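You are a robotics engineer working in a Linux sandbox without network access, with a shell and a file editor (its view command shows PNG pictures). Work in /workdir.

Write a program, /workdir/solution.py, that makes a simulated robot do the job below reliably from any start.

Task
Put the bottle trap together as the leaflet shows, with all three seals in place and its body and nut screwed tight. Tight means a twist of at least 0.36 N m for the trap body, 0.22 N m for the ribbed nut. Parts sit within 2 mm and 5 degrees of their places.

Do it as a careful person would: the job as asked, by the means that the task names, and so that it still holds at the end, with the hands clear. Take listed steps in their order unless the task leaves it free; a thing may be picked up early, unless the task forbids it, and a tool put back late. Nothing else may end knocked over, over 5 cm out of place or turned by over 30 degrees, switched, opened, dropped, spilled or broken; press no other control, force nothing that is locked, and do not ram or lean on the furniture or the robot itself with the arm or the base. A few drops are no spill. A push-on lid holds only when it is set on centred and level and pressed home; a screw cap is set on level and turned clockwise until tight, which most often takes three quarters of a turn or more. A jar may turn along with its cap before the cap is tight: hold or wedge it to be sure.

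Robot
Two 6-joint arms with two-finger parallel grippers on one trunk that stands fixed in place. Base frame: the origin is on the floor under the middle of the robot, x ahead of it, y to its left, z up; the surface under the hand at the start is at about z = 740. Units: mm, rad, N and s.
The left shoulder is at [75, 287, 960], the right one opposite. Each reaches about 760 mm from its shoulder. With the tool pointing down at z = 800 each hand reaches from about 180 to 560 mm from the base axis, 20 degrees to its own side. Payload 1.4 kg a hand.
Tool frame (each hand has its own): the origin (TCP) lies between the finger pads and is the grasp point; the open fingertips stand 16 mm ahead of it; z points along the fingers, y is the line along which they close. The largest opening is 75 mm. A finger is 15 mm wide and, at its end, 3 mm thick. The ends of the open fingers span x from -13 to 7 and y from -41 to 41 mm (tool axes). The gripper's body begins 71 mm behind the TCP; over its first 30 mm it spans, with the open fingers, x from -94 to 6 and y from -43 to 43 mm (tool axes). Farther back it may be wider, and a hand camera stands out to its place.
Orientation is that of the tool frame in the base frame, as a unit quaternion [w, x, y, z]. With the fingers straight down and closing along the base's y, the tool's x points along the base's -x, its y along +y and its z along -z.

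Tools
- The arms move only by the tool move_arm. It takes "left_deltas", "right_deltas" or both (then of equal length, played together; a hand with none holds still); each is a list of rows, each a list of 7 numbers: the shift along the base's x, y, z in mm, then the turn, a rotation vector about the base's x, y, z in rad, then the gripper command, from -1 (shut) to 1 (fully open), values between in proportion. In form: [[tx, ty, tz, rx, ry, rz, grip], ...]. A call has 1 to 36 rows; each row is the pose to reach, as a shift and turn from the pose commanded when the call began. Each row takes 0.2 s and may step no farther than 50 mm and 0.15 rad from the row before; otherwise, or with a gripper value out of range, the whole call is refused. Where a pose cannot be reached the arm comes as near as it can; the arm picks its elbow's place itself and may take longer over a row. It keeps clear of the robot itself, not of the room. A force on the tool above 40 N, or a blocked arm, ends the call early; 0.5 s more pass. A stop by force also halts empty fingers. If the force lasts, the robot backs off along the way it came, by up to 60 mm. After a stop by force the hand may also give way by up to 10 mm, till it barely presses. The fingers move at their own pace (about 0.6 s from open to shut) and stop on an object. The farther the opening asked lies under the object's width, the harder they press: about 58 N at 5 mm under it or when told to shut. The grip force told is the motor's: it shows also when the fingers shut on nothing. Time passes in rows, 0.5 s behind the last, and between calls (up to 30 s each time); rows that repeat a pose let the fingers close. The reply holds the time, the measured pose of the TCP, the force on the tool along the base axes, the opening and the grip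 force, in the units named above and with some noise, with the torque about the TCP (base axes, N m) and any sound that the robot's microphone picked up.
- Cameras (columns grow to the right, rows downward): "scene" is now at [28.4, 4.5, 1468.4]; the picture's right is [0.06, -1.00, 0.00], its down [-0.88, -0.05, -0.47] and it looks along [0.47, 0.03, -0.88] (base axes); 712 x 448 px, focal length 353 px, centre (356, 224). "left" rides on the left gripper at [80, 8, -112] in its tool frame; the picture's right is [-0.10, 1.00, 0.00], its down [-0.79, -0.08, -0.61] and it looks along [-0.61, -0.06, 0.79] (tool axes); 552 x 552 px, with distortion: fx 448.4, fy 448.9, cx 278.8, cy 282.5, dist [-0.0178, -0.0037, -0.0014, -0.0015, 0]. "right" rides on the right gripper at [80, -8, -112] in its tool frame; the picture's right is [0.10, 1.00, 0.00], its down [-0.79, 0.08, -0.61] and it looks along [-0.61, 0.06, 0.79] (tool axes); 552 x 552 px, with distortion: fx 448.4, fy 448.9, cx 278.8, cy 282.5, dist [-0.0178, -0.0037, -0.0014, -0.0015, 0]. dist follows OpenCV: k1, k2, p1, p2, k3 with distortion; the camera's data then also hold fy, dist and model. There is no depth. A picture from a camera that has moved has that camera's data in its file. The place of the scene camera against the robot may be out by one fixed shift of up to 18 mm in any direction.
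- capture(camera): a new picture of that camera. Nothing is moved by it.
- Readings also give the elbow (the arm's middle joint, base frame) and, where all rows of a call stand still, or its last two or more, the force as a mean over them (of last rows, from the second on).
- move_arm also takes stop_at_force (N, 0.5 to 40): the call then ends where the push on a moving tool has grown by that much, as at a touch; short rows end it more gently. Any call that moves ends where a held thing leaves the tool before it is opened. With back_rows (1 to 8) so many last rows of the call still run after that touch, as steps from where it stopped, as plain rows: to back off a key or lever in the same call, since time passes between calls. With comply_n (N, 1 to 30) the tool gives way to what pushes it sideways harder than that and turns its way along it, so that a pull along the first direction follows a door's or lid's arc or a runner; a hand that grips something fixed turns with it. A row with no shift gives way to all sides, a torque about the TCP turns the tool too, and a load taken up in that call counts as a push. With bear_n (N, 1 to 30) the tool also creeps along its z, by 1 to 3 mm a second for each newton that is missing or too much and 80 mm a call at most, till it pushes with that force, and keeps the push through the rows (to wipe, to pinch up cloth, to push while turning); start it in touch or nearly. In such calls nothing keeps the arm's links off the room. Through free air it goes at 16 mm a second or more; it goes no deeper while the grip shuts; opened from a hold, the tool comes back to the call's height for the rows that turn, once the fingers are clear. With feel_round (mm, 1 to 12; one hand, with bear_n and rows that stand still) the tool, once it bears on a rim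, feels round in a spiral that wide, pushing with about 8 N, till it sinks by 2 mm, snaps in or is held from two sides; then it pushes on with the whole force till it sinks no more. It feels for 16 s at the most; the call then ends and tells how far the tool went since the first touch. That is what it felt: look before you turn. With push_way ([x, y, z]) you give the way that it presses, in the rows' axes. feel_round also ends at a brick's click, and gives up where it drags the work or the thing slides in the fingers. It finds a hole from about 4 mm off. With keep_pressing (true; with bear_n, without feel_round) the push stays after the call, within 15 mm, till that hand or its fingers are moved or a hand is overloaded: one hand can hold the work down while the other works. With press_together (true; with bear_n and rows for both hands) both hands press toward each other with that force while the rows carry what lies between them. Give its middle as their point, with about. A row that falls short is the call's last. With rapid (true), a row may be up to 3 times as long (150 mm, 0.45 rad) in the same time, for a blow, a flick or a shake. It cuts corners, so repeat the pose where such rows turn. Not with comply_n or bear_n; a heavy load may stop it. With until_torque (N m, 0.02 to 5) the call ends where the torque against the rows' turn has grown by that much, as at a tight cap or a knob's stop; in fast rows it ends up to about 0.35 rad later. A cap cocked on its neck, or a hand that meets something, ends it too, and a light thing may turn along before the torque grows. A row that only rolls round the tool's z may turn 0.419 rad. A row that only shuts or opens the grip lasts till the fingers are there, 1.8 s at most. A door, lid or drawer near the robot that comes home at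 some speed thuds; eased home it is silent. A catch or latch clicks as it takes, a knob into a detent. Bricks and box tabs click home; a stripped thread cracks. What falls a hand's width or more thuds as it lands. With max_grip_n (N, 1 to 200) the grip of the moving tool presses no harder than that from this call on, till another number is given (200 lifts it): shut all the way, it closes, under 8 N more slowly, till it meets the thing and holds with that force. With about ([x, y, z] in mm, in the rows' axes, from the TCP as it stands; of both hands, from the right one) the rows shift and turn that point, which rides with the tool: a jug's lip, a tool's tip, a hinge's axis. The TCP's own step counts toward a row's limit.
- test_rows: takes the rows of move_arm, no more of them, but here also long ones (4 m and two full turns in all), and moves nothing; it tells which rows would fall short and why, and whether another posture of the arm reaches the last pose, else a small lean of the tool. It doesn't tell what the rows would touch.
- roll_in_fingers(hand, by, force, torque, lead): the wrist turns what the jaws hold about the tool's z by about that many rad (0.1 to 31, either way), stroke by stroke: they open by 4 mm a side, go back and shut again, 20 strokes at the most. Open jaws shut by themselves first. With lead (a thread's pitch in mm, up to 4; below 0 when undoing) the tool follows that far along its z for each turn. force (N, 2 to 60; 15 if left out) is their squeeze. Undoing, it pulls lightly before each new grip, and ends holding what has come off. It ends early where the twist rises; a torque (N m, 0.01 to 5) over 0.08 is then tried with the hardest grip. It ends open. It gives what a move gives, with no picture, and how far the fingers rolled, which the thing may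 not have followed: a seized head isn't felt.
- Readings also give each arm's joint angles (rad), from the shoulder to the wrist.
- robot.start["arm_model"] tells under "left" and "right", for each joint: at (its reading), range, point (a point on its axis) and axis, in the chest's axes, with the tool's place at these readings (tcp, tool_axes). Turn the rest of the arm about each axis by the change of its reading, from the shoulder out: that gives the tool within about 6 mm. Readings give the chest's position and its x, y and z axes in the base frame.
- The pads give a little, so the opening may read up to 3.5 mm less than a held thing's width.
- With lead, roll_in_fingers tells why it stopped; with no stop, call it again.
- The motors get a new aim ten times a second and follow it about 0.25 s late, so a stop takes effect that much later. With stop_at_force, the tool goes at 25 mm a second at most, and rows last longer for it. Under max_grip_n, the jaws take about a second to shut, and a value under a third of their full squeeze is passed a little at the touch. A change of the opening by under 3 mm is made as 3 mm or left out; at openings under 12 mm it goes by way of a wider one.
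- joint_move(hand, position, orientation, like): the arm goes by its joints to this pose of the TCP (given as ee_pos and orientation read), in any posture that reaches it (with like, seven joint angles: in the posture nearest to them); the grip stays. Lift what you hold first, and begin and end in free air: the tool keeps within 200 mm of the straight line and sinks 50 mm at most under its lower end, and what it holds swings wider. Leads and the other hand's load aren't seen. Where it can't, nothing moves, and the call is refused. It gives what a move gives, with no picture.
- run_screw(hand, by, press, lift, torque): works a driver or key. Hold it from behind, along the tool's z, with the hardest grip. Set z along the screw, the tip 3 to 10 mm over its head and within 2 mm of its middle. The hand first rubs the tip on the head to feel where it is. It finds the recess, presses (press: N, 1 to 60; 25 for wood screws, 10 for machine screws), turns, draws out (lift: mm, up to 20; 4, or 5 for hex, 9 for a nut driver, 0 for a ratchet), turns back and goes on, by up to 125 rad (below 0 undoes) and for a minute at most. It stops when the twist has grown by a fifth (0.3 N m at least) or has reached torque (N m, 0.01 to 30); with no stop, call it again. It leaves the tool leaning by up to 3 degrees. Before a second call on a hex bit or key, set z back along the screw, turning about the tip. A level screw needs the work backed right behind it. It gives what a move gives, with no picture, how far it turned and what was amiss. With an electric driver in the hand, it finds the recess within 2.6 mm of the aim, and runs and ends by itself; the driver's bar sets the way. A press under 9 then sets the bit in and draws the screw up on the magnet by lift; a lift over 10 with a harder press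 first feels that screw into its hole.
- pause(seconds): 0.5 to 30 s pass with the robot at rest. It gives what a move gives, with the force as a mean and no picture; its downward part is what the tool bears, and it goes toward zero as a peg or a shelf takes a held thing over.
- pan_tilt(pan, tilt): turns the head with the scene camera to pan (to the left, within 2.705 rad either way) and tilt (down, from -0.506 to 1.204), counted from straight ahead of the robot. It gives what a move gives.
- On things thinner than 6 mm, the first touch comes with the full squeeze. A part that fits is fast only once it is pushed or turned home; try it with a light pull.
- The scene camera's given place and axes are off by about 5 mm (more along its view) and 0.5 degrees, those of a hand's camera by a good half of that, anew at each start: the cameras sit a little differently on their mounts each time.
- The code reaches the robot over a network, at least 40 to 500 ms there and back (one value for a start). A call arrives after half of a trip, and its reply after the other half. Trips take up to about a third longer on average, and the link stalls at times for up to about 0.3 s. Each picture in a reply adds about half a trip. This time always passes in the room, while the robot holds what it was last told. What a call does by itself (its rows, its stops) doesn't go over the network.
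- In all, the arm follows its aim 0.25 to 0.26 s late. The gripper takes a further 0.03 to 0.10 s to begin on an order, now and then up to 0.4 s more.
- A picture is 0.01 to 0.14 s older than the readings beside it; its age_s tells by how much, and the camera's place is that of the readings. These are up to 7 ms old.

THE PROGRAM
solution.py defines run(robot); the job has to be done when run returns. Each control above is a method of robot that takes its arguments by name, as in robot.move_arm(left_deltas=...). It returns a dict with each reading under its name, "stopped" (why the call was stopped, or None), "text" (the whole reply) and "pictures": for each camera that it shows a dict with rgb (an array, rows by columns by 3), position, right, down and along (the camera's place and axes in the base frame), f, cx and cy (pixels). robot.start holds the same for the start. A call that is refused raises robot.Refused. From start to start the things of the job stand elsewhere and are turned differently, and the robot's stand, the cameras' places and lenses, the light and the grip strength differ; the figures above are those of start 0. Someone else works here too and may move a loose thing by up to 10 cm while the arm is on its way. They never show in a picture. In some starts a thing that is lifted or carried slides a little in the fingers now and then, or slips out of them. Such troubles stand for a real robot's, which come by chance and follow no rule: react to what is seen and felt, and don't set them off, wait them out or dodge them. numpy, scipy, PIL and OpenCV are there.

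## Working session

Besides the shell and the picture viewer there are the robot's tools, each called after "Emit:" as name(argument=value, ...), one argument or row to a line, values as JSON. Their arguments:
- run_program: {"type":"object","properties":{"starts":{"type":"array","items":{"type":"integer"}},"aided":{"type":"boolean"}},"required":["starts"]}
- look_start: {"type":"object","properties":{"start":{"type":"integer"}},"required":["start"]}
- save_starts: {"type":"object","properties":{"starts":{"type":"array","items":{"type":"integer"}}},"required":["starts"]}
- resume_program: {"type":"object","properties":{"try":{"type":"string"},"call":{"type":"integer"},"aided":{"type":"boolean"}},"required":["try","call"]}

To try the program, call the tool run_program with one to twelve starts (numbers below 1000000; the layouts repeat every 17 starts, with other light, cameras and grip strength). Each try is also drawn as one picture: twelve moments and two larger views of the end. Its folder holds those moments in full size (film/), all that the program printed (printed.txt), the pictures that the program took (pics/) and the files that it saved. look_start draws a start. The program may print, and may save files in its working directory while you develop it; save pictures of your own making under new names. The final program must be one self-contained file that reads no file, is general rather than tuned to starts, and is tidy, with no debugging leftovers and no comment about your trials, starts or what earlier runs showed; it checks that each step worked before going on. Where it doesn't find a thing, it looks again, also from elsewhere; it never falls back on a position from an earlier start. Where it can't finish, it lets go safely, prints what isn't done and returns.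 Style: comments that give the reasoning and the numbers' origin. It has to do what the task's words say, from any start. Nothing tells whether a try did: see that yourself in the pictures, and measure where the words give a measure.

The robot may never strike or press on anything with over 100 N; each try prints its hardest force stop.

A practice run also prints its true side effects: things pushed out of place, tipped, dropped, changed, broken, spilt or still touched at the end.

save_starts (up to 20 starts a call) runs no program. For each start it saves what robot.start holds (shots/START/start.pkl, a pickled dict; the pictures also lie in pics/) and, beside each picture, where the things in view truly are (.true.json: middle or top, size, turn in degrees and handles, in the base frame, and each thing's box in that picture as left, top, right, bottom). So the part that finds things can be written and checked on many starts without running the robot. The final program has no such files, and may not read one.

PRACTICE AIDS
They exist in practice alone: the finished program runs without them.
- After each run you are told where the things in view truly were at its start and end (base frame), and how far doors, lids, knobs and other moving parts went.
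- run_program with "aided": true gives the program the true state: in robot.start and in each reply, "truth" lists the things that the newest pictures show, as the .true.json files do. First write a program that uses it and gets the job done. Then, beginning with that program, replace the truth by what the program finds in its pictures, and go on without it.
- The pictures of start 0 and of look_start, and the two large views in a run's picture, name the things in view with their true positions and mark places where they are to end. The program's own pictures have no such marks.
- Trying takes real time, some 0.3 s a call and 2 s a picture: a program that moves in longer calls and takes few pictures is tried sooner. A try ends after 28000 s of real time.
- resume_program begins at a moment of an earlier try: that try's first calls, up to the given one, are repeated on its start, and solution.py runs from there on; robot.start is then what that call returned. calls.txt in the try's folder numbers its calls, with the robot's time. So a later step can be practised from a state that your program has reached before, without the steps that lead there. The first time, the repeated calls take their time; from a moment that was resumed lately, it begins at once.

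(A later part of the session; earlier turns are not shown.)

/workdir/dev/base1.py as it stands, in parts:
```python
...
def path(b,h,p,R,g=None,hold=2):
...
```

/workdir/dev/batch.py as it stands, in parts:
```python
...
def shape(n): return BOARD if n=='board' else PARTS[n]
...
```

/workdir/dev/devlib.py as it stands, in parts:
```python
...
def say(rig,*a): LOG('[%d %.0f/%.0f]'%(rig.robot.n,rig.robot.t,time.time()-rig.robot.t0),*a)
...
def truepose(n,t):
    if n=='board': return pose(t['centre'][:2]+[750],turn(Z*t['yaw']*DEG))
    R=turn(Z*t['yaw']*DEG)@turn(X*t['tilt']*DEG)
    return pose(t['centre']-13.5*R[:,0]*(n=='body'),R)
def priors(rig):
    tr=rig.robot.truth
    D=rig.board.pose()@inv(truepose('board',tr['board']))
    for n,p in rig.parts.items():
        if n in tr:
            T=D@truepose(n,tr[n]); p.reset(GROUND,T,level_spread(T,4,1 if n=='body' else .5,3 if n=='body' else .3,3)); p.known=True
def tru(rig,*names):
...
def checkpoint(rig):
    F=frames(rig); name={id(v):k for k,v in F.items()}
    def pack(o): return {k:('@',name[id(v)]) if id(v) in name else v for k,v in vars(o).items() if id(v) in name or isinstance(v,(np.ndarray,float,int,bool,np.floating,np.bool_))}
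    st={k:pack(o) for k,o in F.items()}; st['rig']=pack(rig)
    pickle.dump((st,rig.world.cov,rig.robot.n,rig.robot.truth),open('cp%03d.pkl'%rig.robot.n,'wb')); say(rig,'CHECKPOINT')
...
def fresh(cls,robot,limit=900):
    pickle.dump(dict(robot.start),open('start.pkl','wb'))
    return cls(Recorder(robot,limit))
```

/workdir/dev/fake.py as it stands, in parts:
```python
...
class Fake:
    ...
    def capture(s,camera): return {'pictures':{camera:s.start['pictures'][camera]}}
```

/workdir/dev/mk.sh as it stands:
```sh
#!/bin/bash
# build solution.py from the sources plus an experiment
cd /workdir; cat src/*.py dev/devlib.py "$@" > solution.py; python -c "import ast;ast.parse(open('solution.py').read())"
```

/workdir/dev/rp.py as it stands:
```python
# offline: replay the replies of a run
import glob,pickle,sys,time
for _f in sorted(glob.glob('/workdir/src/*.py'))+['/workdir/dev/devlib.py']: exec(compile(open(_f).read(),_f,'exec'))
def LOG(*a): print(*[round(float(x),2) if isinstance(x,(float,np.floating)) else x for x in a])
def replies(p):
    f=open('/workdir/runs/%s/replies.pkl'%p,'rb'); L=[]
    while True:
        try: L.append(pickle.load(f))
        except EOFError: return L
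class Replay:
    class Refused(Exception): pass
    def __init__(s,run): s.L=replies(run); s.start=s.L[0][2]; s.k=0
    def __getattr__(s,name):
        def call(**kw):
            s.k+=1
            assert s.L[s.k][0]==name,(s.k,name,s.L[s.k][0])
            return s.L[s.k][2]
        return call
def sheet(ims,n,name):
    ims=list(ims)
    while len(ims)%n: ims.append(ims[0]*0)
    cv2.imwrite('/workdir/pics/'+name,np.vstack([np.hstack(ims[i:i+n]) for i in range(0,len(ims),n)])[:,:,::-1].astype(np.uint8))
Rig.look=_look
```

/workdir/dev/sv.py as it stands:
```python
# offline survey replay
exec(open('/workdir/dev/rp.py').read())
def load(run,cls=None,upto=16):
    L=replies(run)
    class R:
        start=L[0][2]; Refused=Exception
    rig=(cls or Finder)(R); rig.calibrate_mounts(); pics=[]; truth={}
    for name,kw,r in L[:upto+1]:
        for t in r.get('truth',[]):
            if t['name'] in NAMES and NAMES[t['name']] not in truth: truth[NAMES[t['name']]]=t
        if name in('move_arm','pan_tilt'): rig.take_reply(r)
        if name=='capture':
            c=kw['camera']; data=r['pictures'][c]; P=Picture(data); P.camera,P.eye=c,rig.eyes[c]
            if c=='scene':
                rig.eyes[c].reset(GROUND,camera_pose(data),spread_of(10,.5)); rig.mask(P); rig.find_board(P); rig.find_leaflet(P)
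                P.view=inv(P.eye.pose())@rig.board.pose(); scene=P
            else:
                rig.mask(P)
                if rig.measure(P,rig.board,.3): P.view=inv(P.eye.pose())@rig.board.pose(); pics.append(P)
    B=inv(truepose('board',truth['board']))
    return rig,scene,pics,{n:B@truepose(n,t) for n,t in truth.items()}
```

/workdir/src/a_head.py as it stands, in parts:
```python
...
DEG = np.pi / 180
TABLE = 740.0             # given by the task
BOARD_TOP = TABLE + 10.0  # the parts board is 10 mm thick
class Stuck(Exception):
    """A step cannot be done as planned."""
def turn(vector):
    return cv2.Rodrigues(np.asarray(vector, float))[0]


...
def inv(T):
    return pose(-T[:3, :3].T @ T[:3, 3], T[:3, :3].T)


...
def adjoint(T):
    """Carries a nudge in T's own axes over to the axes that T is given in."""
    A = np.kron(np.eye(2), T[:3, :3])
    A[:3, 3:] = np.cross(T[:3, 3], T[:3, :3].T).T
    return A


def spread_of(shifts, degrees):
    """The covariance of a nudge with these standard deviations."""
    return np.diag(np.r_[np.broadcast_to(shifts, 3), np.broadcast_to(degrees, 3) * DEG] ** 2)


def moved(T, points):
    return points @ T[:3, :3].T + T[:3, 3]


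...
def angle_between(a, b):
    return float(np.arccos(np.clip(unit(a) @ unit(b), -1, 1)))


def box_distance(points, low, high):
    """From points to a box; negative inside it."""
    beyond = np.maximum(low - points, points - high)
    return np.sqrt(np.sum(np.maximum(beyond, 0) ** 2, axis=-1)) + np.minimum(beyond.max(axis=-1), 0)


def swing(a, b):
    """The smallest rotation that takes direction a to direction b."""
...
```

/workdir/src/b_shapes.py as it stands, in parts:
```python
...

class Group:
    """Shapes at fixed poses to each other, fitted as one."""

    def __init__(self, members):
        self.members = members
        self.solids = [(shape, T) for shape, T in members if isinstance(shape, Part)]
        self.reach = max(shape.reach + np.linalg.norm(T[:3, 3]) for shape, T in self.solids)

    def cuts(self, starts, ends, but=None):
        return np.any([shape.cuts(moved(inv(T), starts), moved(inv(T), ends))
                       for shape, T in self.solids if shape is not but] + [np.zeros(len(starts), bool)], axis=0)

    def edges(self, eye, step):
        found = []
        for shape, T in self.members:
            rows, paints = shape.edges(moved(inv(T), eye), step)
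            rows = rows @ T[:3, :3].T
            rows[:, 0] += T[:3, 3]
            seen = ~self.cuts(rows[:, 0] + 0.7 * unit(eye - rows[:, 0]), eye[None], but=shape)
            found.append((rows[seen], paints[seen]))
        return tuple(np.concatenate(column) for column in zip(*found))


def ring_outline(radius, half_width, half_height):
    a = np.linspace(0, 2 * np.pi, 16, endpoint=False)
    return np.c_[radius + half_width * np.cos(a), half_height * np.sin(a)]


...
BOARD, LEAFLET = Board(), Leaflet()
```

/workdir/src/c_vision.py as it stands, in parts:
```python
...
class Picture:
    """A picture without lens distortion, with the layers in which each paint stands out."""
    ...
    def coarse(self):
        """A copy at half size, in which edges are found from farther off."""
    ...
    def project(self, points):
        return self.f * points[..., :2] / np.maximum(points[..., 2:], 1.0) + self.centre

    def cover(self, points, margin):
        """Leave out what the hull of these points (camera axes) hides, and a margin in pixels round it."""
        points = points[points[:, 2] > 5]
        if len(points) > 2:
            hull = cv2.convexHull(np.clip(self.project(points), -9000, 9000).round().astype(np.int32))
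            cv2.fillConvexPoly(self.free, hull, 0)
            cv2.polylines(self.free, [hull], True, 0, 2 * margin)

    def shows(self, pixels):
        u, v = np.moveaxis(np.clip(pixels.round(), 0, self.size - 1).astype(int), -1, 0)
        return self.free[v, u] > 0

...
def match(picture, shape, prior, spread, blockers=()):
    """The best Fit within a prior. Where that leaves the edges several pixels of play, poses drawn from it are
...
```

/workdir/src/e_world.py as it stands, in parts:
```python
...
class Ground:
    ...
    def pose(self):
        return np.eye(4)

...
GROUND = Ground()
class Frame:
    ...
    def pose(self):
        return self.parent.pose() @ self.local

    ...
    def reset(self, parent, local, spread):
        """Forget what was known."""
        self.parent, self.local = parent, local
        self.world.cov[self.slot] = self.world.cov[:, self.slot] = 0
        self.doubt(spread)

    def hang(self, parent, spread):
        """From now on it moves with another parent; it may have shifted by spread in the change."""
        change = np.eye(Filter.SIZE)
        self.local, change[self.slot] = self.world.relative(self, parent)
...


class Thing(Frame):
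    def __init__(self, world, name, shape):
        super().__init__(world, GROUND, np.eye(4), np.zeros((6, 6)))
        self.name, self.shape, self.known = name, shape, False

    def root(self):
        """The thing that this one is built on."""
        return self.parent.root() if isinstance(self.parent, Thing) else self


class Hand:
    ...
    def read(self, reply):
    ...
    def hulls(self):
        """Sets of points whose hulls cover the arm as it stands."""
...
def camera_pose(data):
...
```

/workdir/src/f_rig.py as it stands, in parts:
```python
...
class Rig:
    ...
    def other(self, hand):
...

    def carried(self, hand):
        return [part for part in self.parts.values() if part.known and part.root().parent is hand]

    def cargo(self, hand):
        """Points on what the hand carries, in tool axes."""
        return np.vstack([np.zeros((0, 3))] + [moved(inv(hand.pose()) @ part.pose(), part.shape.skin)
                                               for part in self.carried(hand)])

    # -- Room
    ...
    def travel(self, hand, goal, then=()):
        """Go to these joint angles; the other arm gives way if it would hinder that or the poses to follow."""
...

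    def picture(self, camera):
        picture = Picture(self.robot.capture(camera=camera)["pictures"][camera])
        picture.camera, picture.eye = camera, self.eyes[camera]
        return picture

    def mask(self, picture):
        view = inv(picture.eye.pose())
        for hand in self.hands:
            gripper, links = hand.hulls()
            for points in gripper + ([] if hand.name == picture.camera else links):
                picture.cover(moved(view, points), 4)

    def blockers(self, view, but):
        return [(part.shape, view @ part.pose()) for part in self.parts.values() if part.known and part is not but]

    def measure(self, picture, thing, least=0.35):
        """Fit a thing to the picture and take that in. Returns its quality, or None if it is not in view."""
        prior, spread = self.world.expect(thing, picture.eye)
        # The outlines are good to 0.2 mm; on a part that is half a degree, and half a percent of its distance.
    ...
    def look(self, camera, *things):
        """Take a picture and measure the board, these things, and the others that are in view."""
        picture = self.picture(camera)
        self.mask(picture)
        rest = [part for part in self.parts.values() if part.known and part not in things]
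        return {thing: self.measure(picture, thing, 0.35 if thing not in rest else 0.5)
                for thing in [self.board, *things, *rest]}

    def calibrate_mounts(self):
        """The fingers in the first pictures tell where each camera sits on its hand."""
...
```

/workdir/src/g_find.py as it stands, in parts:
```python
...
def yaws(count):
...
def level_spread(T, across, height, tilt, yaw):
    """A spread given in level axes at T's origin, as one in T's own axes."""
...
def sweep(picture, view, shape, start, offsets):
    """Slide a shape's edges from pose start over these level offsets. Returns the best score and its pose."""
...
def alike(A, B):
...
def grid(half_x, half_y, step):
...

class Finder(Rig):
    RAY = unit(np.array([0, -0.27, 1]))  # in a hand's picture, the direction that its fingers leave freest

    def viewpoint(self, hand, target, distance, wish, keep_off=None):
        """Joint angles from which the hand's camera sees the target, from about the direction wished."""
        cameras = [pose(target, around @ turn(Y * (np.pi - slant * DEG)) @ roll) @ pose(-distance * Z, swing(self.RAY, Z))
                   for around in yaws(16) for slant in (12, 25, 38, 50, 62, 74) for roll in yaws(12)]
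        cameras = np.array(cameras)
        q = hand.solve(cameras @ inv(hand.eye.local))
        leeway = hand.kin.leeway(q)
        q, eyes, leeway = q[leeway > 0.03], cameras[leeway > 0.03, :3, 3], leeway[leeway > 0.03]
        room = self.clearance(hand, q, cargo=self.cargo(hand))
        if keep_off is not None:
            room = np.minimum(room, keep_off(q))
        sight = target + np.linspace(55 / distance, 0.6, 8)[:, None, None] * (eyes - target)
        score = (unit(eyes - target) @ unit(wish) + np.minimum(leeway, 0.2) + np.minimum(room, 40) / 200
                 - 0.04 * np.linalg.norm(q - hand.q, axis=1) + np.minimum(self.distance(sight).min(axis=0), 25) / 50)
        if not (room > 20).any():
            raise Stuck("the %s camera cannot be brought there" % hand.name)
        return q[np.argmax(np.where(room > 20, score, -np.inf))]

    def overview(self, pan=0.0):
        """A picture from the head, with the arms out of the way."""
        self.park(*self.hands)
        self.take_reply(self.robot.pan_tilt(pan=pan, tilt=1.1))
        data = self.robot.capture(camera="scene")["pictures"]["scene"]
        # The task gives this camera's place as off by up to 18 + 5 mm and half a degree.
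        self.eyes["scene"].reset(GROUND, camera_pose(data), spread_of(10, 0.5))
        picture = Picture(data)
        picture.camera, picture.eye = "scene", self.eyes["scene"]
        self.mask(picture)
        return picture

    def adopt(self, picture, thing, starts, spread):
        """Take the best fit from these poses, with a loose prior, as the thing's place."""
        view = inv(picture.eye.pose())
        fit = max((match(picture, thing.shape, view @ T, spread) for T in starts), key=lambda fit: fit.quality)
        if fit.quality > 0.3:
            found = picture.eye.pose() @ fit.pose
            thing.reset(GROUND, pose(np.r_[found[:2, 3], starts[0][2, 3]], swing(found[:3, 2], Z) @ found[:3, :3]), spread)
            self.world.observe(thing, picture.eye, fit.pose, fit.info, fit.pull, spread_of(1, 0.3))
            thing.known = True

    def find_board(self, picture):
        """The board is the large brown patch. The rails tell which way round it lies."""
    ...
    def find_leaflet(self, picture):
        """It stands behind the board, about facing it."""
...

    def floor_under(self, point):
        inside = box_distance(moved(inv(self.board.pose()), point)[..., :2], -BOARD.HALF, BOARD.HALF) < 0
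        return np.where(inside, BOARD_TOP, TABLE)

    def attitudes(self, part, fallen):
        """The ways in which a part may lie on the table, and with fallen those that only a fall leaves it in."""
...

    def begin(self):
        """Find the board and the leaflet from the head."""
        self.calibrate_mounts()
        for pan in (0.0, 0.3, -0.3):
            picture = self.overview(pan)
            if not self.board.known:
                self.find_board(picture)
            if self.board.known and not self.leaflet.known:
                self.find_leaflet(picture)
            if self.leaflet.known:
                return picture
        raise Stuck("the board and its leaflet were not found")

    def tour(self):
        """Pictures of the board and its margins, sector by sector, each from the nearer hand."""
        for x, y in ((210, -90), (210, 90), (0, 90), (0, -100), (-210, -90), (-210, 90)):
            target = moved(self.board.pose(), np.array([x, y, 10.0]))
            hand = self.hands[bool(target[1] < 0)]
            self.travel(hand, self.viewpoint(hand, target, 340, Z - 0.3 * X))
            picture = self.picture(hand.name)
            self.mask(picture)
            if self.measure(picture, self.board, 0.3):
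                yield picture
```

```bash
cd /workdir; grep -n "Group" src/*.py | head; python - <<'E'
import re
s=open('src/b_shapes.py').read()
i=s.index('class Group'); j=s.index('def ring_outline')
s=s[:i]+s[j:]
open('src/b_shapes.py','w').write(s)

s=open('src/e_world.py').read()
s=s.replace('''        self.name, self.shape, self.known = name, shape, False

    def root(self):
        """The thing that this one is built on."""
        return self.parent.root() if isinstance(self.parent, Thing) else self
''','''        self.name, self.shape, self.found = name, shape, False

    def root(self):
        """The thing that this one is built on."""
        return self.parent.root() if isinstance(self.parent, Thing) else self

    @property
    def known(self):
        return self.root().found
''')
open('src/e_world.py','w').write(s)

s=open('src/f_rig.py').read()
s=s.replace('''    def carried(self, hand):
        return [part for part in self.parts.values() if part.known and part.root().parent is hand]

    def cargo(self, hand):
        """Points on what the hand carries, in tool axes."""
        return np.vstack([np.zeros((0, 3))] + [moved(inv(hand.pose()) @ part.pose(), part.shape.skin)
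                                               for part in self.carried(hand)])
''','''    def family(self, part):
        """The part and all that is built together with it."""
        return [other for other in self.parts.values() if other.root() is part.root()]

    def skin(self, parts, frame):
        return np.vstack([np.zeros((0, 3))] + [moved(inv(frame.pose()) @ part.pose(), part.shape.skin) for part in parts])

    def cargo(self, hand):
        """Points on what the hand carries, in tool axes."""
        return self.skin([part for part in self.parts.values() if part.root().parent is hand], hand)
''')
open('src/f_rig.py','w').write(s)

s=open('src/g_find.py').read()
s=s.replace("thing.known = True","thing.found = True")
i=s.index('    def floor_under')
new='''    def begin(self):
        """Find the board and the leaflet from the head."""
        self.calibrate_mounts()
        for pan in (0.0, 0.3, -0.3):
            picture = self.overview(pan)
            if not self.board.known:
                self.find_board(picture)
            if self.board.known and not self.leaflet.known:
                self.find_leaflet(picture)
            if self.leaflet.known:
                return
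        raise Stuck("the board and its leaflet were not found")

    def snapshot(self, target, distance, wish):
        """A picture of a place from an empty hand, with its view in the board's axes; None if none can get there."""
        for hand in sorted(self.hands, key=lambda hand: -hand.side * target[1]):
            q = None if hand.load else self.viewpoint(hand, target, distance, wish)
            if q is not None:
                self.travel(hand, q)
                picture = self.picture(hand.name)
                self.measure(picture, self.board, 0.3)
                picture.view = inv(picture.eye.pose()) @ self.board.pose()
                return picture

    def sightings(self, picture, part, turns):
        """The few poses at which the part's edges best fit a picture, sought tile by tile."""
        view, skin = picture.view @ inv(self.board.pose()), self.skin(self.family(part), part)
        tiles = grid(450, 270, 90)
        tiles[box_distance(tiles[:, :2], -BOARD.HALF, BOARD.HALF) > 0, 2] = TABLE - BOARD_TOP
        corners = picture.project(moved(picture.view, tiles[:, None] + grid(35, 35, 35) + 15 * Z))
        tiles = moved(self.board.pose(), tiles[picture.shows(corners).any(axis=1)])
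        found = [sweep(picture.coarse(), view, part.shape, pose(tile - (skin @ R[2]).min() * Z, R), grid(45, 45, 5))
                 for tile in tiles for R in turns]
        chosen = []
        for score, T in sorted(found, key=lambda hit: -hit[0]):
            if len(chosen) < 3 and score > 0.1 and self.vacant(T) and not any(alike(T, other) for other in chosen):
                chosen.append(T)
        return chosen

    def vacant(self, T):
        """Whether a part could be at this pose, for all that is known to be there already."""
        return self.distance(T[None, :3, 3], self.parts.values())[0] > -3 and not any(
            part.known and np.linalg.norm((part.pose() - T)[:3, 3]) < 30 for part in self.parts.values())

    def confirm(self, pictures, part, T):
        """Fit a part to all pictures in turn. Returns how well it fits them, the part and its pose."""
        spread, good, seen = level_spread(T, 4, 6, 5, 5), 0.0, 0.15
        for picture in pictures:
            view = picture.view @ inv(self.board.pose())
            fit = match(picture, part.shape, view @ T, spread + spread_of(1.0, 1.0), self.blockers(view, part))
            if fit.share > 0.3:
                good, seen = good + fit.share * fit.quality, seen + fit.share
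                if fit.quality > 0.35:
                    T, spread = inv(view) @ fit.pose, np.linalg.inv(np.linalg.inv(spread) + fit.info)
        return good / seen, part, T

    def put_on_map(self, part, T):
        """The part was seen at pose T. One that stands level does so on the table, the board or the rails."""
        root, spread = part.root(), level_spread(T, 2.5, 2, 3, 3)
        foot = T[2, 3] + self.skin(self.family(part), part)[:, 2].min()
        floor = min((TABLE, BOARD_TOP, BOARD_TOP + 9), key=lambda height: abs(height - foot))
        if T[2, 2] > np.cos(6 * DEG) and abs(floor - foot) < 4:
            T = pose(T[:3, 3] + (floor - foot) * Z, swing(T[:3, 2], Z) @ T[:3, :3])
            spread = level_spread(T, 2.5, 0.7, 1, 3)
        offset = inv(root.pose()) @ part.pose()
        root.reset(self.board, inv(self.board.pose()) @ T @ inv(offset), adjoint(offset) @ spread @ adjoint(offset).T)
        root.hang(GROUND, 0)
        root.found = True

    def survey(self, parts, cells, wish, fallen):
        """Look at these places until the parts are found. A true fit scores 0.5 to 0.9 and a chance one mostly under
        0.4, so the best fit of all is inspected from near by and then taken, which rules out its rivals there."""
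        pictures, hits, inspected = [], [], []
        cells = cells[self.distance(cells, self.parts.values()) > 5]
        while not all(part.known for part in parts):
            hits = [(score, part, T) for score, part, T in hits if not part.known and self.vacant(T)]
            score, part, T = hits[0] if hits else (0, None, None)
            if score > (0.5 if len(cells) else 0.37):
                if score > 0.68 or any(np.linalg.norm(T[:3, 3] - place) < 30 for place in inspected):
                    self.log("found", part.name, score, (inv(self.board.pose()) @ T)[:3, 3], T[:3, 2] * 10, [(round(s, 2), p.name) for s, p, _ in hits[1:4]])
                    self.put_on_map(part, T)
                    continue
                target, distance = T[:3, 3], 260
                inspected.append(target)
            elif len(cells):
                crowd = np.sum(np.linalg.norm(cells[:, None] - cells, axis=2) < 110, axis=1)
                target, distance = cells[crowd.argmax()], 350
            else:
                return
            cells = cells[np.linalg.norm(cells - target, axis=1) > 45]
            picture = self.snapshot(target, distance, wish)
            self.log("snapshot", moved(inv(self.board.pose()), target), distance, len(cells), picture and picture.camera)
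            if picture:
                pictures.insert(0, picture)
                around = moved(picture.view @ inv(self.board.pose()), cells[:, None] + grid(25, 25, 25))
                cells = cells[picture.shows(picture.project(around)).mean(axis=1) < 0.85]
                guesses = [hit[1:] for hit in hits[:12]] + [(part, T) for part in parts if not part.known
                                                            for T in self.sightings(picture, part, attitudes(part, fallen))]
                hits = []
                for hit in sorted((self.confirm(pictures, *guess) for guess in guesses), key=lambda hit: -hit[0]):
                    if not any(hit[1] is other[1] and alike(hit[2], other[2]) for other in hits):
                        hits.append(hit)

    def find(self, parts, near=None):
        """Find parts round the place where they were lost, else on all the board and beside it, from two sides."""
        whole = moved(self.board.pose(), grid(360, 200, 40) + 15 * Z)
        if near is not None:
            self.survey(parts, np.r_[near[:2], BOARD_TOP + 15] + grid(120, 120, 40), Z - 0.3 * X, True)
        self.survey(parts, whole, Z - 0.3 * X, near is not None)
        self.survey(parts, whole, Z + 0.3 * X, True)
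        if not all(part.known for part in parts):
            raise Stuck("not found: " + ", ".join(part.name for part in parts if not part.known))
'''
s=s[:i]+new
s=s.replace('''class Finder(Rig):''','''def attitudes(part, fallen):
    """The ways in which a part may be laid out, and with fallen also those in which a fall may leave it."""
    quarter, half = turn(X * np.pi / 2), turn(X * np.pi)
    standing = [np.eye(3)] + [R @ turn(X * 18 * DEG) for R in yaws(6)]  # also with one side on the board's edge
    lying = [R @ quarter for R in yaws(24)]
    usual, rare = {"body": (lying + [R @ turn(Z * np.pi) for R in lying], yaws(18)),
                   "tube": (standing[:1] + lying, []), "pipe": (standing[:1] + lying, [half]),
                   "cup": (standing, lying + [half]), "nut": (standing, [half])}.get(part.name, (standing, []))
    return usual + rare * fallen


class Finder(Rig):''')
s=s.replace('''        if not (room > 20).any():
            raise Stuck("the %s camera cannot be brought there" % hand.name)
        return q[np.argmax(np.where(room > 20, score, -np.inf))]''','''        return q[np.argmax(np.where(room > 20, score, -np.inf))] if (room > 20).any() else None''')
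s=s.replace("sees the target, from about the direction wished.","sees the target from about the direction wished, or None.")
s=s.replace('''        data = self.robot.capture(camera="scene")["pictures"]["scene"]
        # The task gives this camera's place as off by up to 18 + 5 mm and half a degree.
        self.eyes["scene"].reset(GROUND, camera_pose(data), spread_of(10, 0.5))
        picture = Picture(data)
        picture.camera, picture.eye = "scene", self.eyes["scene"]
        self.mask(picture)
        return picture
''','''        return self.picture("scene")
''')
open('src/g_find.py','w').write(s)

s=open('src/f_rig.py').read()
i=s.index('    def picture(self, camera):'); j=s.index('    def blockers')
s=s[:i]+'''    def picture(self, camera):
        """A new picture, with the arms masked out."""
        data = self.robot.capture(camera=camera)["pictures"][camera]
        if camera == "scene":  # the task gives its place as off by up to 18 + 5 mm and half a degree
            self.eyes[camera].reset(GROUND, camera_pose(data), spread_of(10, 0.5))
        picture = Picture(data)
        picture.camera, picture.eye = camera, self.eyes[camera]
        self.mask(picture)
        return picture

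    def mask(self, picture):
        view = inv(picture.eye.pose())
        for hand in self.hands:
            gripper, links = hand.hulls()
            for points in gripper + ([] if hand.name == picture.camera else links):
                picture.cover(moved(view, points), 4)

'''+s[j:]
s=s.replace('''        picture = self.picture(camera)
        self.mask(picture)
''','''        picture = self.picture(camera)
''')
open('src/f_rig.py','w').write(s)
s=open('dev/devlib.py').read()
s=s.replace("p.known=True","p.found=True")
open('dev/devlib.py','w').write(s)
E
cat > dev/x20.py <<'E'
def run(robot):
    rig=fresh(Handler,robot,90)
    try:
        rig.begin()
        rig.find(list(rig.parts.values()))
    except Exception:
        print(traceback.format_exc()[-900:])
    checkpoint(rig)
    B=inv(truepose('board',rig.robot.truth['board']))
    for n,p in rig.parts.items():
        if n in rig.robot.truth and p.known:
            t=rig.robot.truth[n]; L=inv(rig.board.pose())@p.pose(); W=B@truepose(n,t)
            say(rig,'ERR',n,(L-W)[:3,3],'tilt %.0f vs %s'%(angle_between(L[:3,2],Z)/DEG,t['tilt']),'axis %.0f'%(angle_between(L[:3,2],W[:3,2])/DEG))
E
cat > dev/t32.py <<'E'
exec(open('/workdir/dev/sv.py').read())
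for k in map(int,sys.argv[1:]):
    rig,scene,pics,TT=load('008_start%d'%k); B=rig.board.pose()
    for n in 'seal cone washer'.split():
        part=rig.parts[n]; t0=time.time(); hits=[]
        S=[(P,T) for P in pics for T in rig.sightings(P,part,attitudes(part,False))]; t1=time.time()
        for P,T in S:
            hits.append(rig.confirm([P]+[p for p in pics if p is not P],part,T))
        hits.sort(key=lambda h:-h[0]); out=[]; last=[]
        for s,_,T in hits:
            if any(alike(T,o) for o in last): continue
            last.append(T); L=inv(B)@T; w=min(TT,key=lambda m:np.linalg.norm((TT[m]-L)[:3,3])); d=np.linalg.norm((TT[w]-L)[:3,3])
            out.append('%.2f %s %.0fmm %.0fdeg'%(s,w if d<60 else '-',d,angle_between(TT[w][:3,2],L[:3,2])/DEG))
        print(k,n,'%.1f+%.1fs'%(t1-t0,time.time()-t1),len(S),' | '.join(out[:4]))
E
(python dev/t32.py 0 1 2 > /tmp/a.txt &  python dev/t32.py 3 5 7 > /tmp/b.txt; wait); cat /tmp/a.txt /tmp/b.txt
```

```text
src/b_shapes.py:202:class Group:
0 seal 4.0+2.8s 18 0.79 seal 0mm 1deg | 0.34 nut 11mm 23deg | 0.33 nut 6mm 19deg | 0.32 cup 21mm 4deg
0 cone 2.8+2.3s 18 0.84 cone 1mm 1deg | 0.30 cup 13mm 11deg | 0.24 washer 8mm 22deg | 0.21 nut 31mm 37deg
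0 washer 3.7+2.9s 18 0.86 washer 2mm 1deg | 0.33 cone 10mm 22deg | 0.25 cone 7mm 21deg | 0.23 cone 8mm 18deg
1 seal 4.1+3.0s 18 0.82 seal 1mm 1deg | 0.34 nut 11mm 22deg | 0.32 cup 22mm 11deg | 0.28 cone 6mm 15deg
1 cone 3.0+2.0s 18 0.84 cone 1mm 0deg | 0.25 tube 36mm 7deg | 0.19 - 102mm 18deg | 0.19 cup 39mm 13deg
1 washer 3.9+2.5s 17 0.82 washer 2mm 1deg | 0.31 cone 8mm 22deg | 0.24 cone 7mm 18deg | 0.24 cone 8mm 18deg
2 seal 3.8+3.0s 18 0.81 seal 1mm 1deg | 0.48 nut 6mm 22deg | 0.28 - 73mm 4deg | 0.26 cup 35mm 20deg
2 cone 2.5+2.6s 18 0.82 cone 1mm 1deg | 0.26 nut 4mm 18deg | 0.22 washer 7mm 18deg | 0.21 pipe 48mm 18deg
2 washer 3.7+3.0s 18 0.89 washer 1mm 1deg | 0.29 cone 7mm 18deg | 0.24 cone 9mm 18deg | 0.21 seal 14mm 18deg
3 seal 3.6+2.8s 18 0.78 seal 0mm 0deg | 0.34 nut 5mm 2deg | 0.27 cone 4mm 18deg | 0.26 cone 4mm 18deg
3 cone 2.5+2.1s 18 0.82 cone 2mm 0deg | 0.27 nut 17mm 18deg | 0.25 nut 2mm 18deg | 0.22 nut 22mm 18deg
3 washer 3.5+2.8s 18 0.86 washer 2mm 1deg | 0.25 cone 9mm 18deg | 0.24 cone 10mm 18deg | 0.19 nut 15mm 18deg
5 seal 3.7+2.7s 18 0.78 seal 2mm 0deg | 0.44 nut 9mm 23deg | 0.34 cone 6mm 13deg | 0.23 tube 33mm 106deg
5 cone 3.1+2.4s 18 0.81 cone 1mm 0deg | 0.27 nut 5mm 18deg | 0.26 nut 16mm 18deg | 0.15 - 85mm 96deg
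5 washer 3.5+2.4s 18 0.82 washer 4mm 1deg | 0.28 cone 11mm 21deg | 0.25 cone 13mm 18deg | 0.23 cone 9mm 18deg
7 seal 3.8+3.1s 18 0.80 seal 1mm 0deg | 0.40 nut 5mm 27deg | 0.37 cup 20mm 26deg | 0.36 nut 20mm 20deg
7 cone 2.6+2.4s 18 0.81 cone 1mm 1deg | 0.26 nut 22mm 36deg | 0.17 washer 9mm 0deg | 0.16 - 95mm 18deg
7 washer 3.9+2.6s 18 0.79 washer 2mm 1deg | 0.30 cone 11mm 22deg | 0.23 cone 9mm 18deg | 0.22 cone 9mm 18deg
```

```bash
cd /workdir; dev/mk.sh dev/x20.py
```

```text
(no output)
```

Emit:
run_program(
  starts=[17,18,19,20,22,23,24,25,28,31,32,33],
  aided=true,
)

```text
start 17: the simulator could not run this start; take another

start 18: the simulator could not run this start; take another

start 19: the program ran to its end; ended at 79 s after 14 calls; force stops 0; side effects: none; picture: runs/026_start19/film.png
truly, at the start (base frame, mm): trap cup middle [295.0, 143.0, 777.0], turned -113.0 degrees; cup seal middle [317.0, 254.0, 761.0], turned -96.0 degrees; dip tube middle [405.0, 174.0, 798.0], turned 169.0 degrees; cone washer middle [294.0, 35.0, 763.0], turned -96.0 degrees; inlet pipe middle [392.0, -137.0, 791.0], turned 28.0 degrees; flat washer middle [285.0, -54.0, 761.0], turned -96.0 degrees; trap body middle [491.0, 130.0, 773.0], turned -67.0 degrees; ribbed nut middle [370.0, 330.0, 759.0], turned -31.0 degrees; trap parts board middle [355.0, 135.0, 752.0], turned -96.0 degrees
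truly, at the end (base frame, mm): trap cup middle [295.0, 143.0, 777.0], turned -113.0 degrees; cup seal middle [317.0, 254.0, 761.0], turned -96.0 degrees; dip tube middle [405.0, 174.0, 798.0], turned 169.0 degrees; cone washer middle [294.0, 35.0, 763.0], turned -96.0 degrees; inlet pipe middle [392.0, -137.0, 791.0], turned 28.0 degrees; flat washer middle [285.0, -54.0, 761.0], turned -96.0 degrees; trap body middle [491.0, 130.0, 773.0], turned -67.0 degrees; ribbed nut middle [370.0, 330.0, 759.0], turned -31.0 degrees; trap parts board middle [355.0, 135.0, 752.0], turned -96.0 degrees
Traceback (most recent call last):
  File "solution.py", line 1443, in run
    rig.find(list(rig.parts.values()))
    ~~~~~~~~^^^^^^^^^^^^^^^^^^^^^^^^^^
  File "solution.py", line 1267, in find
    self.survey(parts, whole, Z - 0.3 * X, near is not None)
    ~~~~~~~~~~~^^^^^^^^^^^^^^^^^^^^^^^^^^^^^^^^^^^^^^^^^^^^^
  File "solution.py", line 1249, in survey
    picture = self.snapshot(target, distance, wish)
  File "solution.py", line 1177, in snapshot
    self.travel(hand, q)
    ~~~~~~~~~~~^^^^^^^^^
  File "solution.py", line 970, in travel
    raise Stuck("no free way for the %s arm" % hand.name)
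<run_path>.Stuck: no free way for the right arm

start 20: the simulator could not run this start; take another

start 22: the simulator could not run this start; take another

start 23: the simulator could not run this start; take another

start 24: the program ran to its end; ended at 242 s after 51 calls; force stops 0; side effects: none; picture: runs/026_start24/film.png
truly, at the start (base frame, mm): trap cup middle [548.0, 113.0, 774.0], turned -171.0 degrees; cup seal middle [349.0, 75.0, 761.0], turned -92.0 degrees; dip tube middle [208.0, -95.0, 755.0], turned -81.0 degrees; cone washer middle [342.0, -145.0, 763.0], turned -92.0 degrees; inlet pipe middle [444.0, 9.0, 791.0], turned 50.0 degrees; flat washer middle [339.0, -235.0, 761.0], turned -92.0 degrees; trap body middle [471.0, 225.0, 775.0], turned 20.0 degrees; ribbed nut middle [535.0, -88.0, 758.0], turned -38.0 degrees; trap parts board middle [395.0, -42.0, 752.0], turned -92.0 degrees
truly, at the end (base frame, mm): trap cup middle [548.0, 113.0, 774.0], turned -171.0 degrees; cup seal middle [349.0, 75.0, 761.0], turned -92.0 degrees; dip tube middle [208.0, -95.0, 755.0], turned -81.0 degrees; cone washer middle [342.0, -145.0, 763.0], turned -92.0 degrees; inlet pipe middle [444.0, 9.0, 791.0], turned 50.0 degrees; flat washer middle [339.0, -235.0, 761.0], turned -92.0 degrees; trap body middle [471.0, 225.0, 775.0], turned 20.0 degrees; trap parts board middle [395.0, -42.0, 752.0], turned -92.0 degrees; trap leaflet middle [715.0, -39.0, 873.0], turned -96.0 degrees

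start 25: the simulator could not run this start; take another

start 28: the simulator could not run this start; take another

start 31: the simulator could not run this start; take another

start 32: the simulator could not run this start; take another

start 33: the simulator could not run this start; take another
```

```bash
cd /workdir; ls -la runs | tail -15; for d in runs/026_*; do echo "## $d"; ls $d | tr '\n' ' '; tail -3 $d/log.txt | cut -c1-200; done; free -m; dmesg 2>/dev/null | tail -5; cat /sys/fs/cgroup/memory.max /sys/fs/cgroup/memory.events /sys/fs/cgroup/memory.peak 2>/dev/null
```

```text
drwxr-xr-x  4 agent agent 4096 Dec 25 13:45 023_start13
drwxr-xr-x  4 agent agent 4096 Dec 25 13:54 024_start13
drwxr-xr-x  4 agent agent 4096 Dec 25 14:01 025_start13
drwxr-xr-x  4 agent agent 4096 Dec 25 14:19 026_start17
drwxr-xr-x  4 agent agent 4096 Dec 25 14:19 026_start18
drwxr-xr-x  4 agent agent 4096 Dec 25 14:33 026_start19
drwxr-xr-x  4 agent agent 4096 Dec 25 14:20 026_start20
drwxr-xr-x  4 agent agent 4096 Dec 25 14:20 026_start22
drwxr-xr-x  4 agent agent 4096 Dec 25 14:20 026_start23
drwxr-xr-x  4 agent agent 4096 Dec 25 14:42 026_start24
drwxr-xr-x  4 agent agent 4096 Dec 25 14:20 026_start25
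drwxr-xr-x  4 agent agent 4096 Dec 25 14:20 026_start28
drwxr-xr-x  4 agent agent 4096 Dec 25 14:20 026_start31
drwxr-xr-x  4 agent agent 4096 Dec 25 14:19 026_start32
drwxr-xr-x  4 agent agent 4096 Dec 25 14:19 026_start33
## runs/026_start17
log.txt pics printed.txt replies.pkl solution.py start.pkl [9 36/85] snapshot [-97.9  97.   47.2] 260 124 left
[9 36/147] found tube 0.61 [-98.2  97.1  47.3] [-0.1 -0.  10. ] [(0.46, 'body'), (0.4, 'tube'), (0.39, 'cup')]
[11 51/162] snapshot [  34.4 -109.8   15. ] 350 119 left
## runs/026_start18
log.txt pics printed.txt replies.pkl solution.py start.pkl [7 24/60] snapshot [ 44.5 -77.4  15. ] 350 124 right
[7 24/130] found cone 0.77 [104.8 -50.5  12.2] [ 0.1 -0.2 10. ] [(0.67, 'tube'), (0.64, 'nut'), (0.57, 'nut')]
[9 41/147] snapshot [   0.3 -112.3   49.8] 260 85 right
## runs/026_start19
calls.txt cp014.pkl film film.png log.txt pics printed.txt replies.pkl solution.py start.pkl [14 79/804] ERR cone [-0.8  1.1 -0.2] tilt 0 vs 0 axis 0
[14 79/804] ERR nut [-0.9 -0.5  0.1] tilt 0 vs 0 axis 0
[14 79/804] ERR washer [ 1.2  1.3 -2. ] tilt 0 vs 0 axis 0
## runs/026_start20
log.txt pics printed.txt replies.pkl solution.py start.pkl [15 94/828] found washer 0.72 [194.9 -50.5  13.2] [0.4 1.  9.9] [(0.41, 'cup'), (0.35, 'pipe'), (0.32, 'pipe')]
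[17 107/836] snapshot [ 279.4 -115.9   15. ] 350 70 right
[19 118/850] snapshot [46.3 45.9 25.9] 260 29 left
## runs/026_start22
log.txt pics printed.txt replies.pkl solution.py start.pkl [5 7/13] snapshot [-279.9 -115.4   15. ] 350 201 left
## runs/026_start23
log.txt pics printed.txt replies.pkl solution.py start.pkl [5 7/11] snapshot [-278.4 -115.8   15. ] 350 203 left
[7 26/97] snapshot [-105.6  -44.1    0.7] 260 143 left
## runs/026_start24
calls.txt cp051.pkl film film.png log.txt pics printed.txt replies.pkl solution.py start.pkl [51 241/1402] ERR nut [ 0.8  1.3 -2.4] tilt 20 vs 19 axis 35
[51 241/1402] ERR pipe [1.7 0.4 0.4] tilt 0 vs 0 axis 0
[51 241/1402] ERR washer [ 0.1 -1.  -2. ] tilt 0 vs 0 axis 0
## runs/026_start25
log.txt pics printed.txt replies.pkl solution.py start.pkl [13 98/781] snapshot [-41.3 -77.1  15. ] 350 109 right
[13 98/795] found tube 0.7 [  -9.7 -121.8   51.2] [ 0.  0. 10.] [(0.49, 'pipe'), (0.46, 'cup'), (0.39, 'pipe')]
[15 118/806] snapshot [277.8 -75.1  15. ] 350 77 right
## runs/026_start28
log.txt pics printed.txt replies.pkl solution.py start.pkl [5 8/16] snapshot [-278.7 -118.5   15. ] 350 203 left
## runs/026_start31
log.txt pics printed.txt replies.pkl solution.py start.pkl [5 9/16] snapshot [-281.3 -120.1   15. ] 350 203 left
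## runs/026_start32
log.txt pics printed.txt replies.pkl solution.py start.pkl [17 100/867] snapshot [-115.   153.4   19.3] 260 20 left
[17 100/878] found cup 0.66 [-115.   153.2   19.5] [3.  0.4 9.5] [(0.44, 'body'), (0.43, 'body'), (0.36, 'body')]
[19 116/887] snapshot [ 49.6 160.5  15. ] 350 16 right
## runs/026_start33
log.txt pics printed.txt replies.pkl solution.py start.pkl [5 7/11] snapshot [-285.   -81.6   15. ] 350 183 left
[5 7/57] found seal 0.77 [-115.1  -50.7   10.9] [-0. -0. 10.] [(0.51, 'body'), (0.42, 'body'), (0.37, 'nut')]
[7 23/73] snapshot [-263.1   46.2   31.6] 260 141 left
               total        used        free      shared  buff/cache   available
Mem:            3984         353        3478          13         372        3631
Swap:              0           0           0
```

```bash
cd /workdir; cut -c1-170 runs/026_start24/log.txt; cut -c1-170 runs/026_start19/log.txt
```

```text
[5 7/11] snapshot [-284.5 -120.7   15. ] 350 203 left
[5 7/39] found seal 0.8 [-116.8  -52.4   13.6] [ 0.1 -0.1 10. ] [(0.57, 'body'), (0.46, 'pipe'), (0.41, 'tube')]
[7 24/57] snapshot [-264.7   54.5   26.8] 260 154 left
[7 24/115] found body 0.63 [-264.7   55.1   26.6] [ 3.4 -9.4  0.1] [(0.62, 'cup'), (0.45, 'cone'), (0.44, 'pipe')]
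[9 38/130] snapshot [-158.4  150.2   21.8] 260 145 left
[9 38/748] found cup 0.67 [-158.3  150.2   21.8] [ 3.6 -0.1  9.3] [(0.57, 'cone'), (0.47, 'pipe'), (0.41, 'tube')]
[11 41/753] snapshot [-432.5  314.9   -4. ] 260 140 left
[13 50/768] snapshot [-6.2 79.8 15. ] 350 135 right
[13 50/778] found cone 0.77 [104.2 -49.9  16.1] [ 0.2 -0.3 10. ] [(0.64, 'nut'), (0.62, 'pipe'), (0.35, 'pipe')]
[15 63/786] snapshot [ 41.7 142.1   6.7] 260 106 right
[15 63/799] found nut 0.64 [ 41.9 142.8   5.6] [ 3.4 -0.   9.4] [(0.62, 'pipe'), (0.44, 'nut'), (0.37, 'nut')]
[17 82/810] snapshot [-51.4  48.   41.5] 260 104 left
[17 82/820] found pipe 0.63 [-51.   47.6  41.2] [ 0.  0. 10.] [(0.38, 'pipe'), (0.38, 'tube'), (0.35, 'pipe')]
[19 97/829] snapshot [ 152.8 -120.5   15. ] 350 96 right
[19 97/837] found washer 0.79 [194.9 -50.2  12.6] [ 0.3 -0.1 10. ] [(0.34, 'tube'), (0.3, 'tube'), (0.3, 'tube')]
[21 109/845] snapshot [272.8 120.4  15. ] 350 57 right
[23 117/855] snapshot [  -7.9 -159.2   15. ] 350 38 right
[25 132/874] snapshot [ 311.7 -159.7   15. ] 350 21 right
[28 144/888] snapshot [152.2 120.5  15. ] 350 13 right
[30 177/1309] snapshot [-168.1 -199.1   15. ] 350 7 left
[32 184/1320] snapshot [-207.8  -39.1   15. ] 350 3 left
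[34 192/1331] snapshot [-367.9  -79.    15. ] 350 0 left
[36 199/1343] snapshot [-287.9 -119.    15. ] 350 203 left
[38 203/1349] snapshot [-207.6  121.1   15. ] 350 175 left
[40 208/1355] snapshot [ -87.7 -119.2   15. ] 350 147 left
[42 213/1361] snapshot [ 32.7 120.3  15. ] 350 120 right
[44 219/1370] snapshot [ 192.6 -119.9   15. ] 350 89 right
[46 225/1379] snapshot [272.8 120.1  15. ] 350 56 right
[48 231/1387] snapshot [  32.6 -119.5   15. ] 350 29 right
[51 241/1400] snapshot [  58.8 -184.8    6.4] 260 27 right
[51 241/1402] found tube 0.53 [  58.9 -184.7    6.6] [-9.9 -1.6  0.2] [(0.48, 'tube'), (0.4, 'tube'), (0.38, 'tube')]
[51 241/1402] CHECKPOINT
[51 241/1402] ERR cup [ 1.9  2.7 -2.2] tilt 21 vs 21 axis 32
[51 241/1402] ERR seal [-1.5 -2.4  2.6] tilt 1 vs 0 axis 1
[51 241/1402] ERR body [-0.3  1.   1.6] tilt 90 vs 90 axis 1
[51 241/1402] ERR tube [-0.6  0.3  1.6] tilt 89 vs 90 axis 1
[51 241/1402] ERR cone [-0.6 -0.6 -0.2] tilt 0 vs 0 axis 0
[51 241/1402] ERR nut [ 0.8  1.3 -2.4] tilt 20 vs 19 axis 35
[51 241/1402] ERR pipe [1.7 0.4 0.4] tilt 0 vs 0 axis 0
[51 241/1402] ERR washer [ 0.1 -1.  -2. ] tilt 0 vs 0 axis 0
[5 7/11] snapshot [-277.3 -114.6   15. ] 350 185 left
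[5 7/64] found seal 0.75 [-114.6  -49.7    8.9] [ 0.  0. 10.] [(0.67, 'nut'), (0.4, 'seal'), (0.39, 'cup')]
[7 24/80] snapshot [-196.6   -0.3    9.1] 260 130 left
[7 24/728] found body 0.74 [-141.6  215.    15.9] [-1.5 -9.8  1.5] [(0.65, 'nut'), (0.42, 'pipe'), (0.41, 'pipe')]
[7 24/728] found nut 0.65 [-196.4   -6.     8.9] [-0.  -0.1 10. ] [(0.42, 'pipe'), (0.41, 'pipe'), (0.39, 'tube')]
[9 27/733] snapshot [ 43.  -68.3  15. ] 350 122 left
[9 27/751] found washer 0.78 [196.4 -48.6   8.6] [ 0.   0.1 10. ] [(0.77, 'cone'), (0.6, 'tube'), (0.57, 'cup')]
[9 27/751] found cone 0.77 [105.1 -49.1  13.1] [ 0.  -0.2 10. ] [(0.6, 'tube'), (0.57, 'cup'), (0.46, 'pipe')]
[11 49/764] snapshot [-43.9  47.2  47.3] 260 89 left
[11 49/781] found tube 0.65 [-44.   46.5  47.7] [-0.1 -0.  10. ] [(0.57, 'cup'), (0.46, 'pipe'), (0.38, 'pipe')]
[13 70/793] snapshot [ -2.5 -58.5  24.3] 260 77 left
[13 70/798] found cup 0.59 [ -2.4 -58.7  24.5] [-0. -0. 10.] [(0.49, 'pipe'), (0.41, 'pipe'), (0.38, 'pipe')]
[14 79/804] CHECKPOINT
[14 79/804] ERR cup [-0.7  1.8  0. ] tilt 0 vs 0 axis 0
[14 79/804] ERR seal [-0.2  0.6 -2. ] tilt 0 vs 0 axis 0
[14 79/804] ERR body [-120.5   85.8   -7.1] tilt 81 vs 90 axis 59
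[14 79/804] ERR tube [0.  0.9 0.5] tilt 0 vs 0 axis 0
[14 79/804] ERR cone [-0.8  1.1 -0.2] tilt 0 vs 0 axis 0
[14 79/804] ERR nut [-0.9 -0.5  0.1] tilt 0 vs 0 axis 0
[14 79/804] ERR washer [ 1.2  1.3 -2. ] tilt 0 vs 0 axis 0
```

```bash
cd /workdir; cat > dev/pics.py <<'E'
exec(open('/workdir/dev/rp.py').read())
# pics.py size run:n,n,n ...
S=int(sys.argv[1]); ims=[]
for a in sys.argv[2:]:
    run,ns=a.split(':'); L=replies(run); off=int(open(f'/workdir/runs/{run}/off').read()) if os.path.exists(f'/workdir/runs/{run}/off') else 0
    for n in map(int,ns.split(',')):
        p=list(L[n-off][2]['pictures'].values())[0]['rgb'].astype(np.float32)
        im=cv2.resize(np.clip(p*170/np.percentile(p,90),0,255).astype(np.uint8),(S,S),interpolation=cv2.INTER_AREA)
        cv2.putText(im,str(n),(5,20),0,.7,(255,255,0),2); ims.append(im)
sheet(ims,min(len(ims),1500//S),'a.png')
E
python dev/pics.py 370 026_start24:19,23,25,30,48,51 026_start19:5,7
```

```text
(no output)
```

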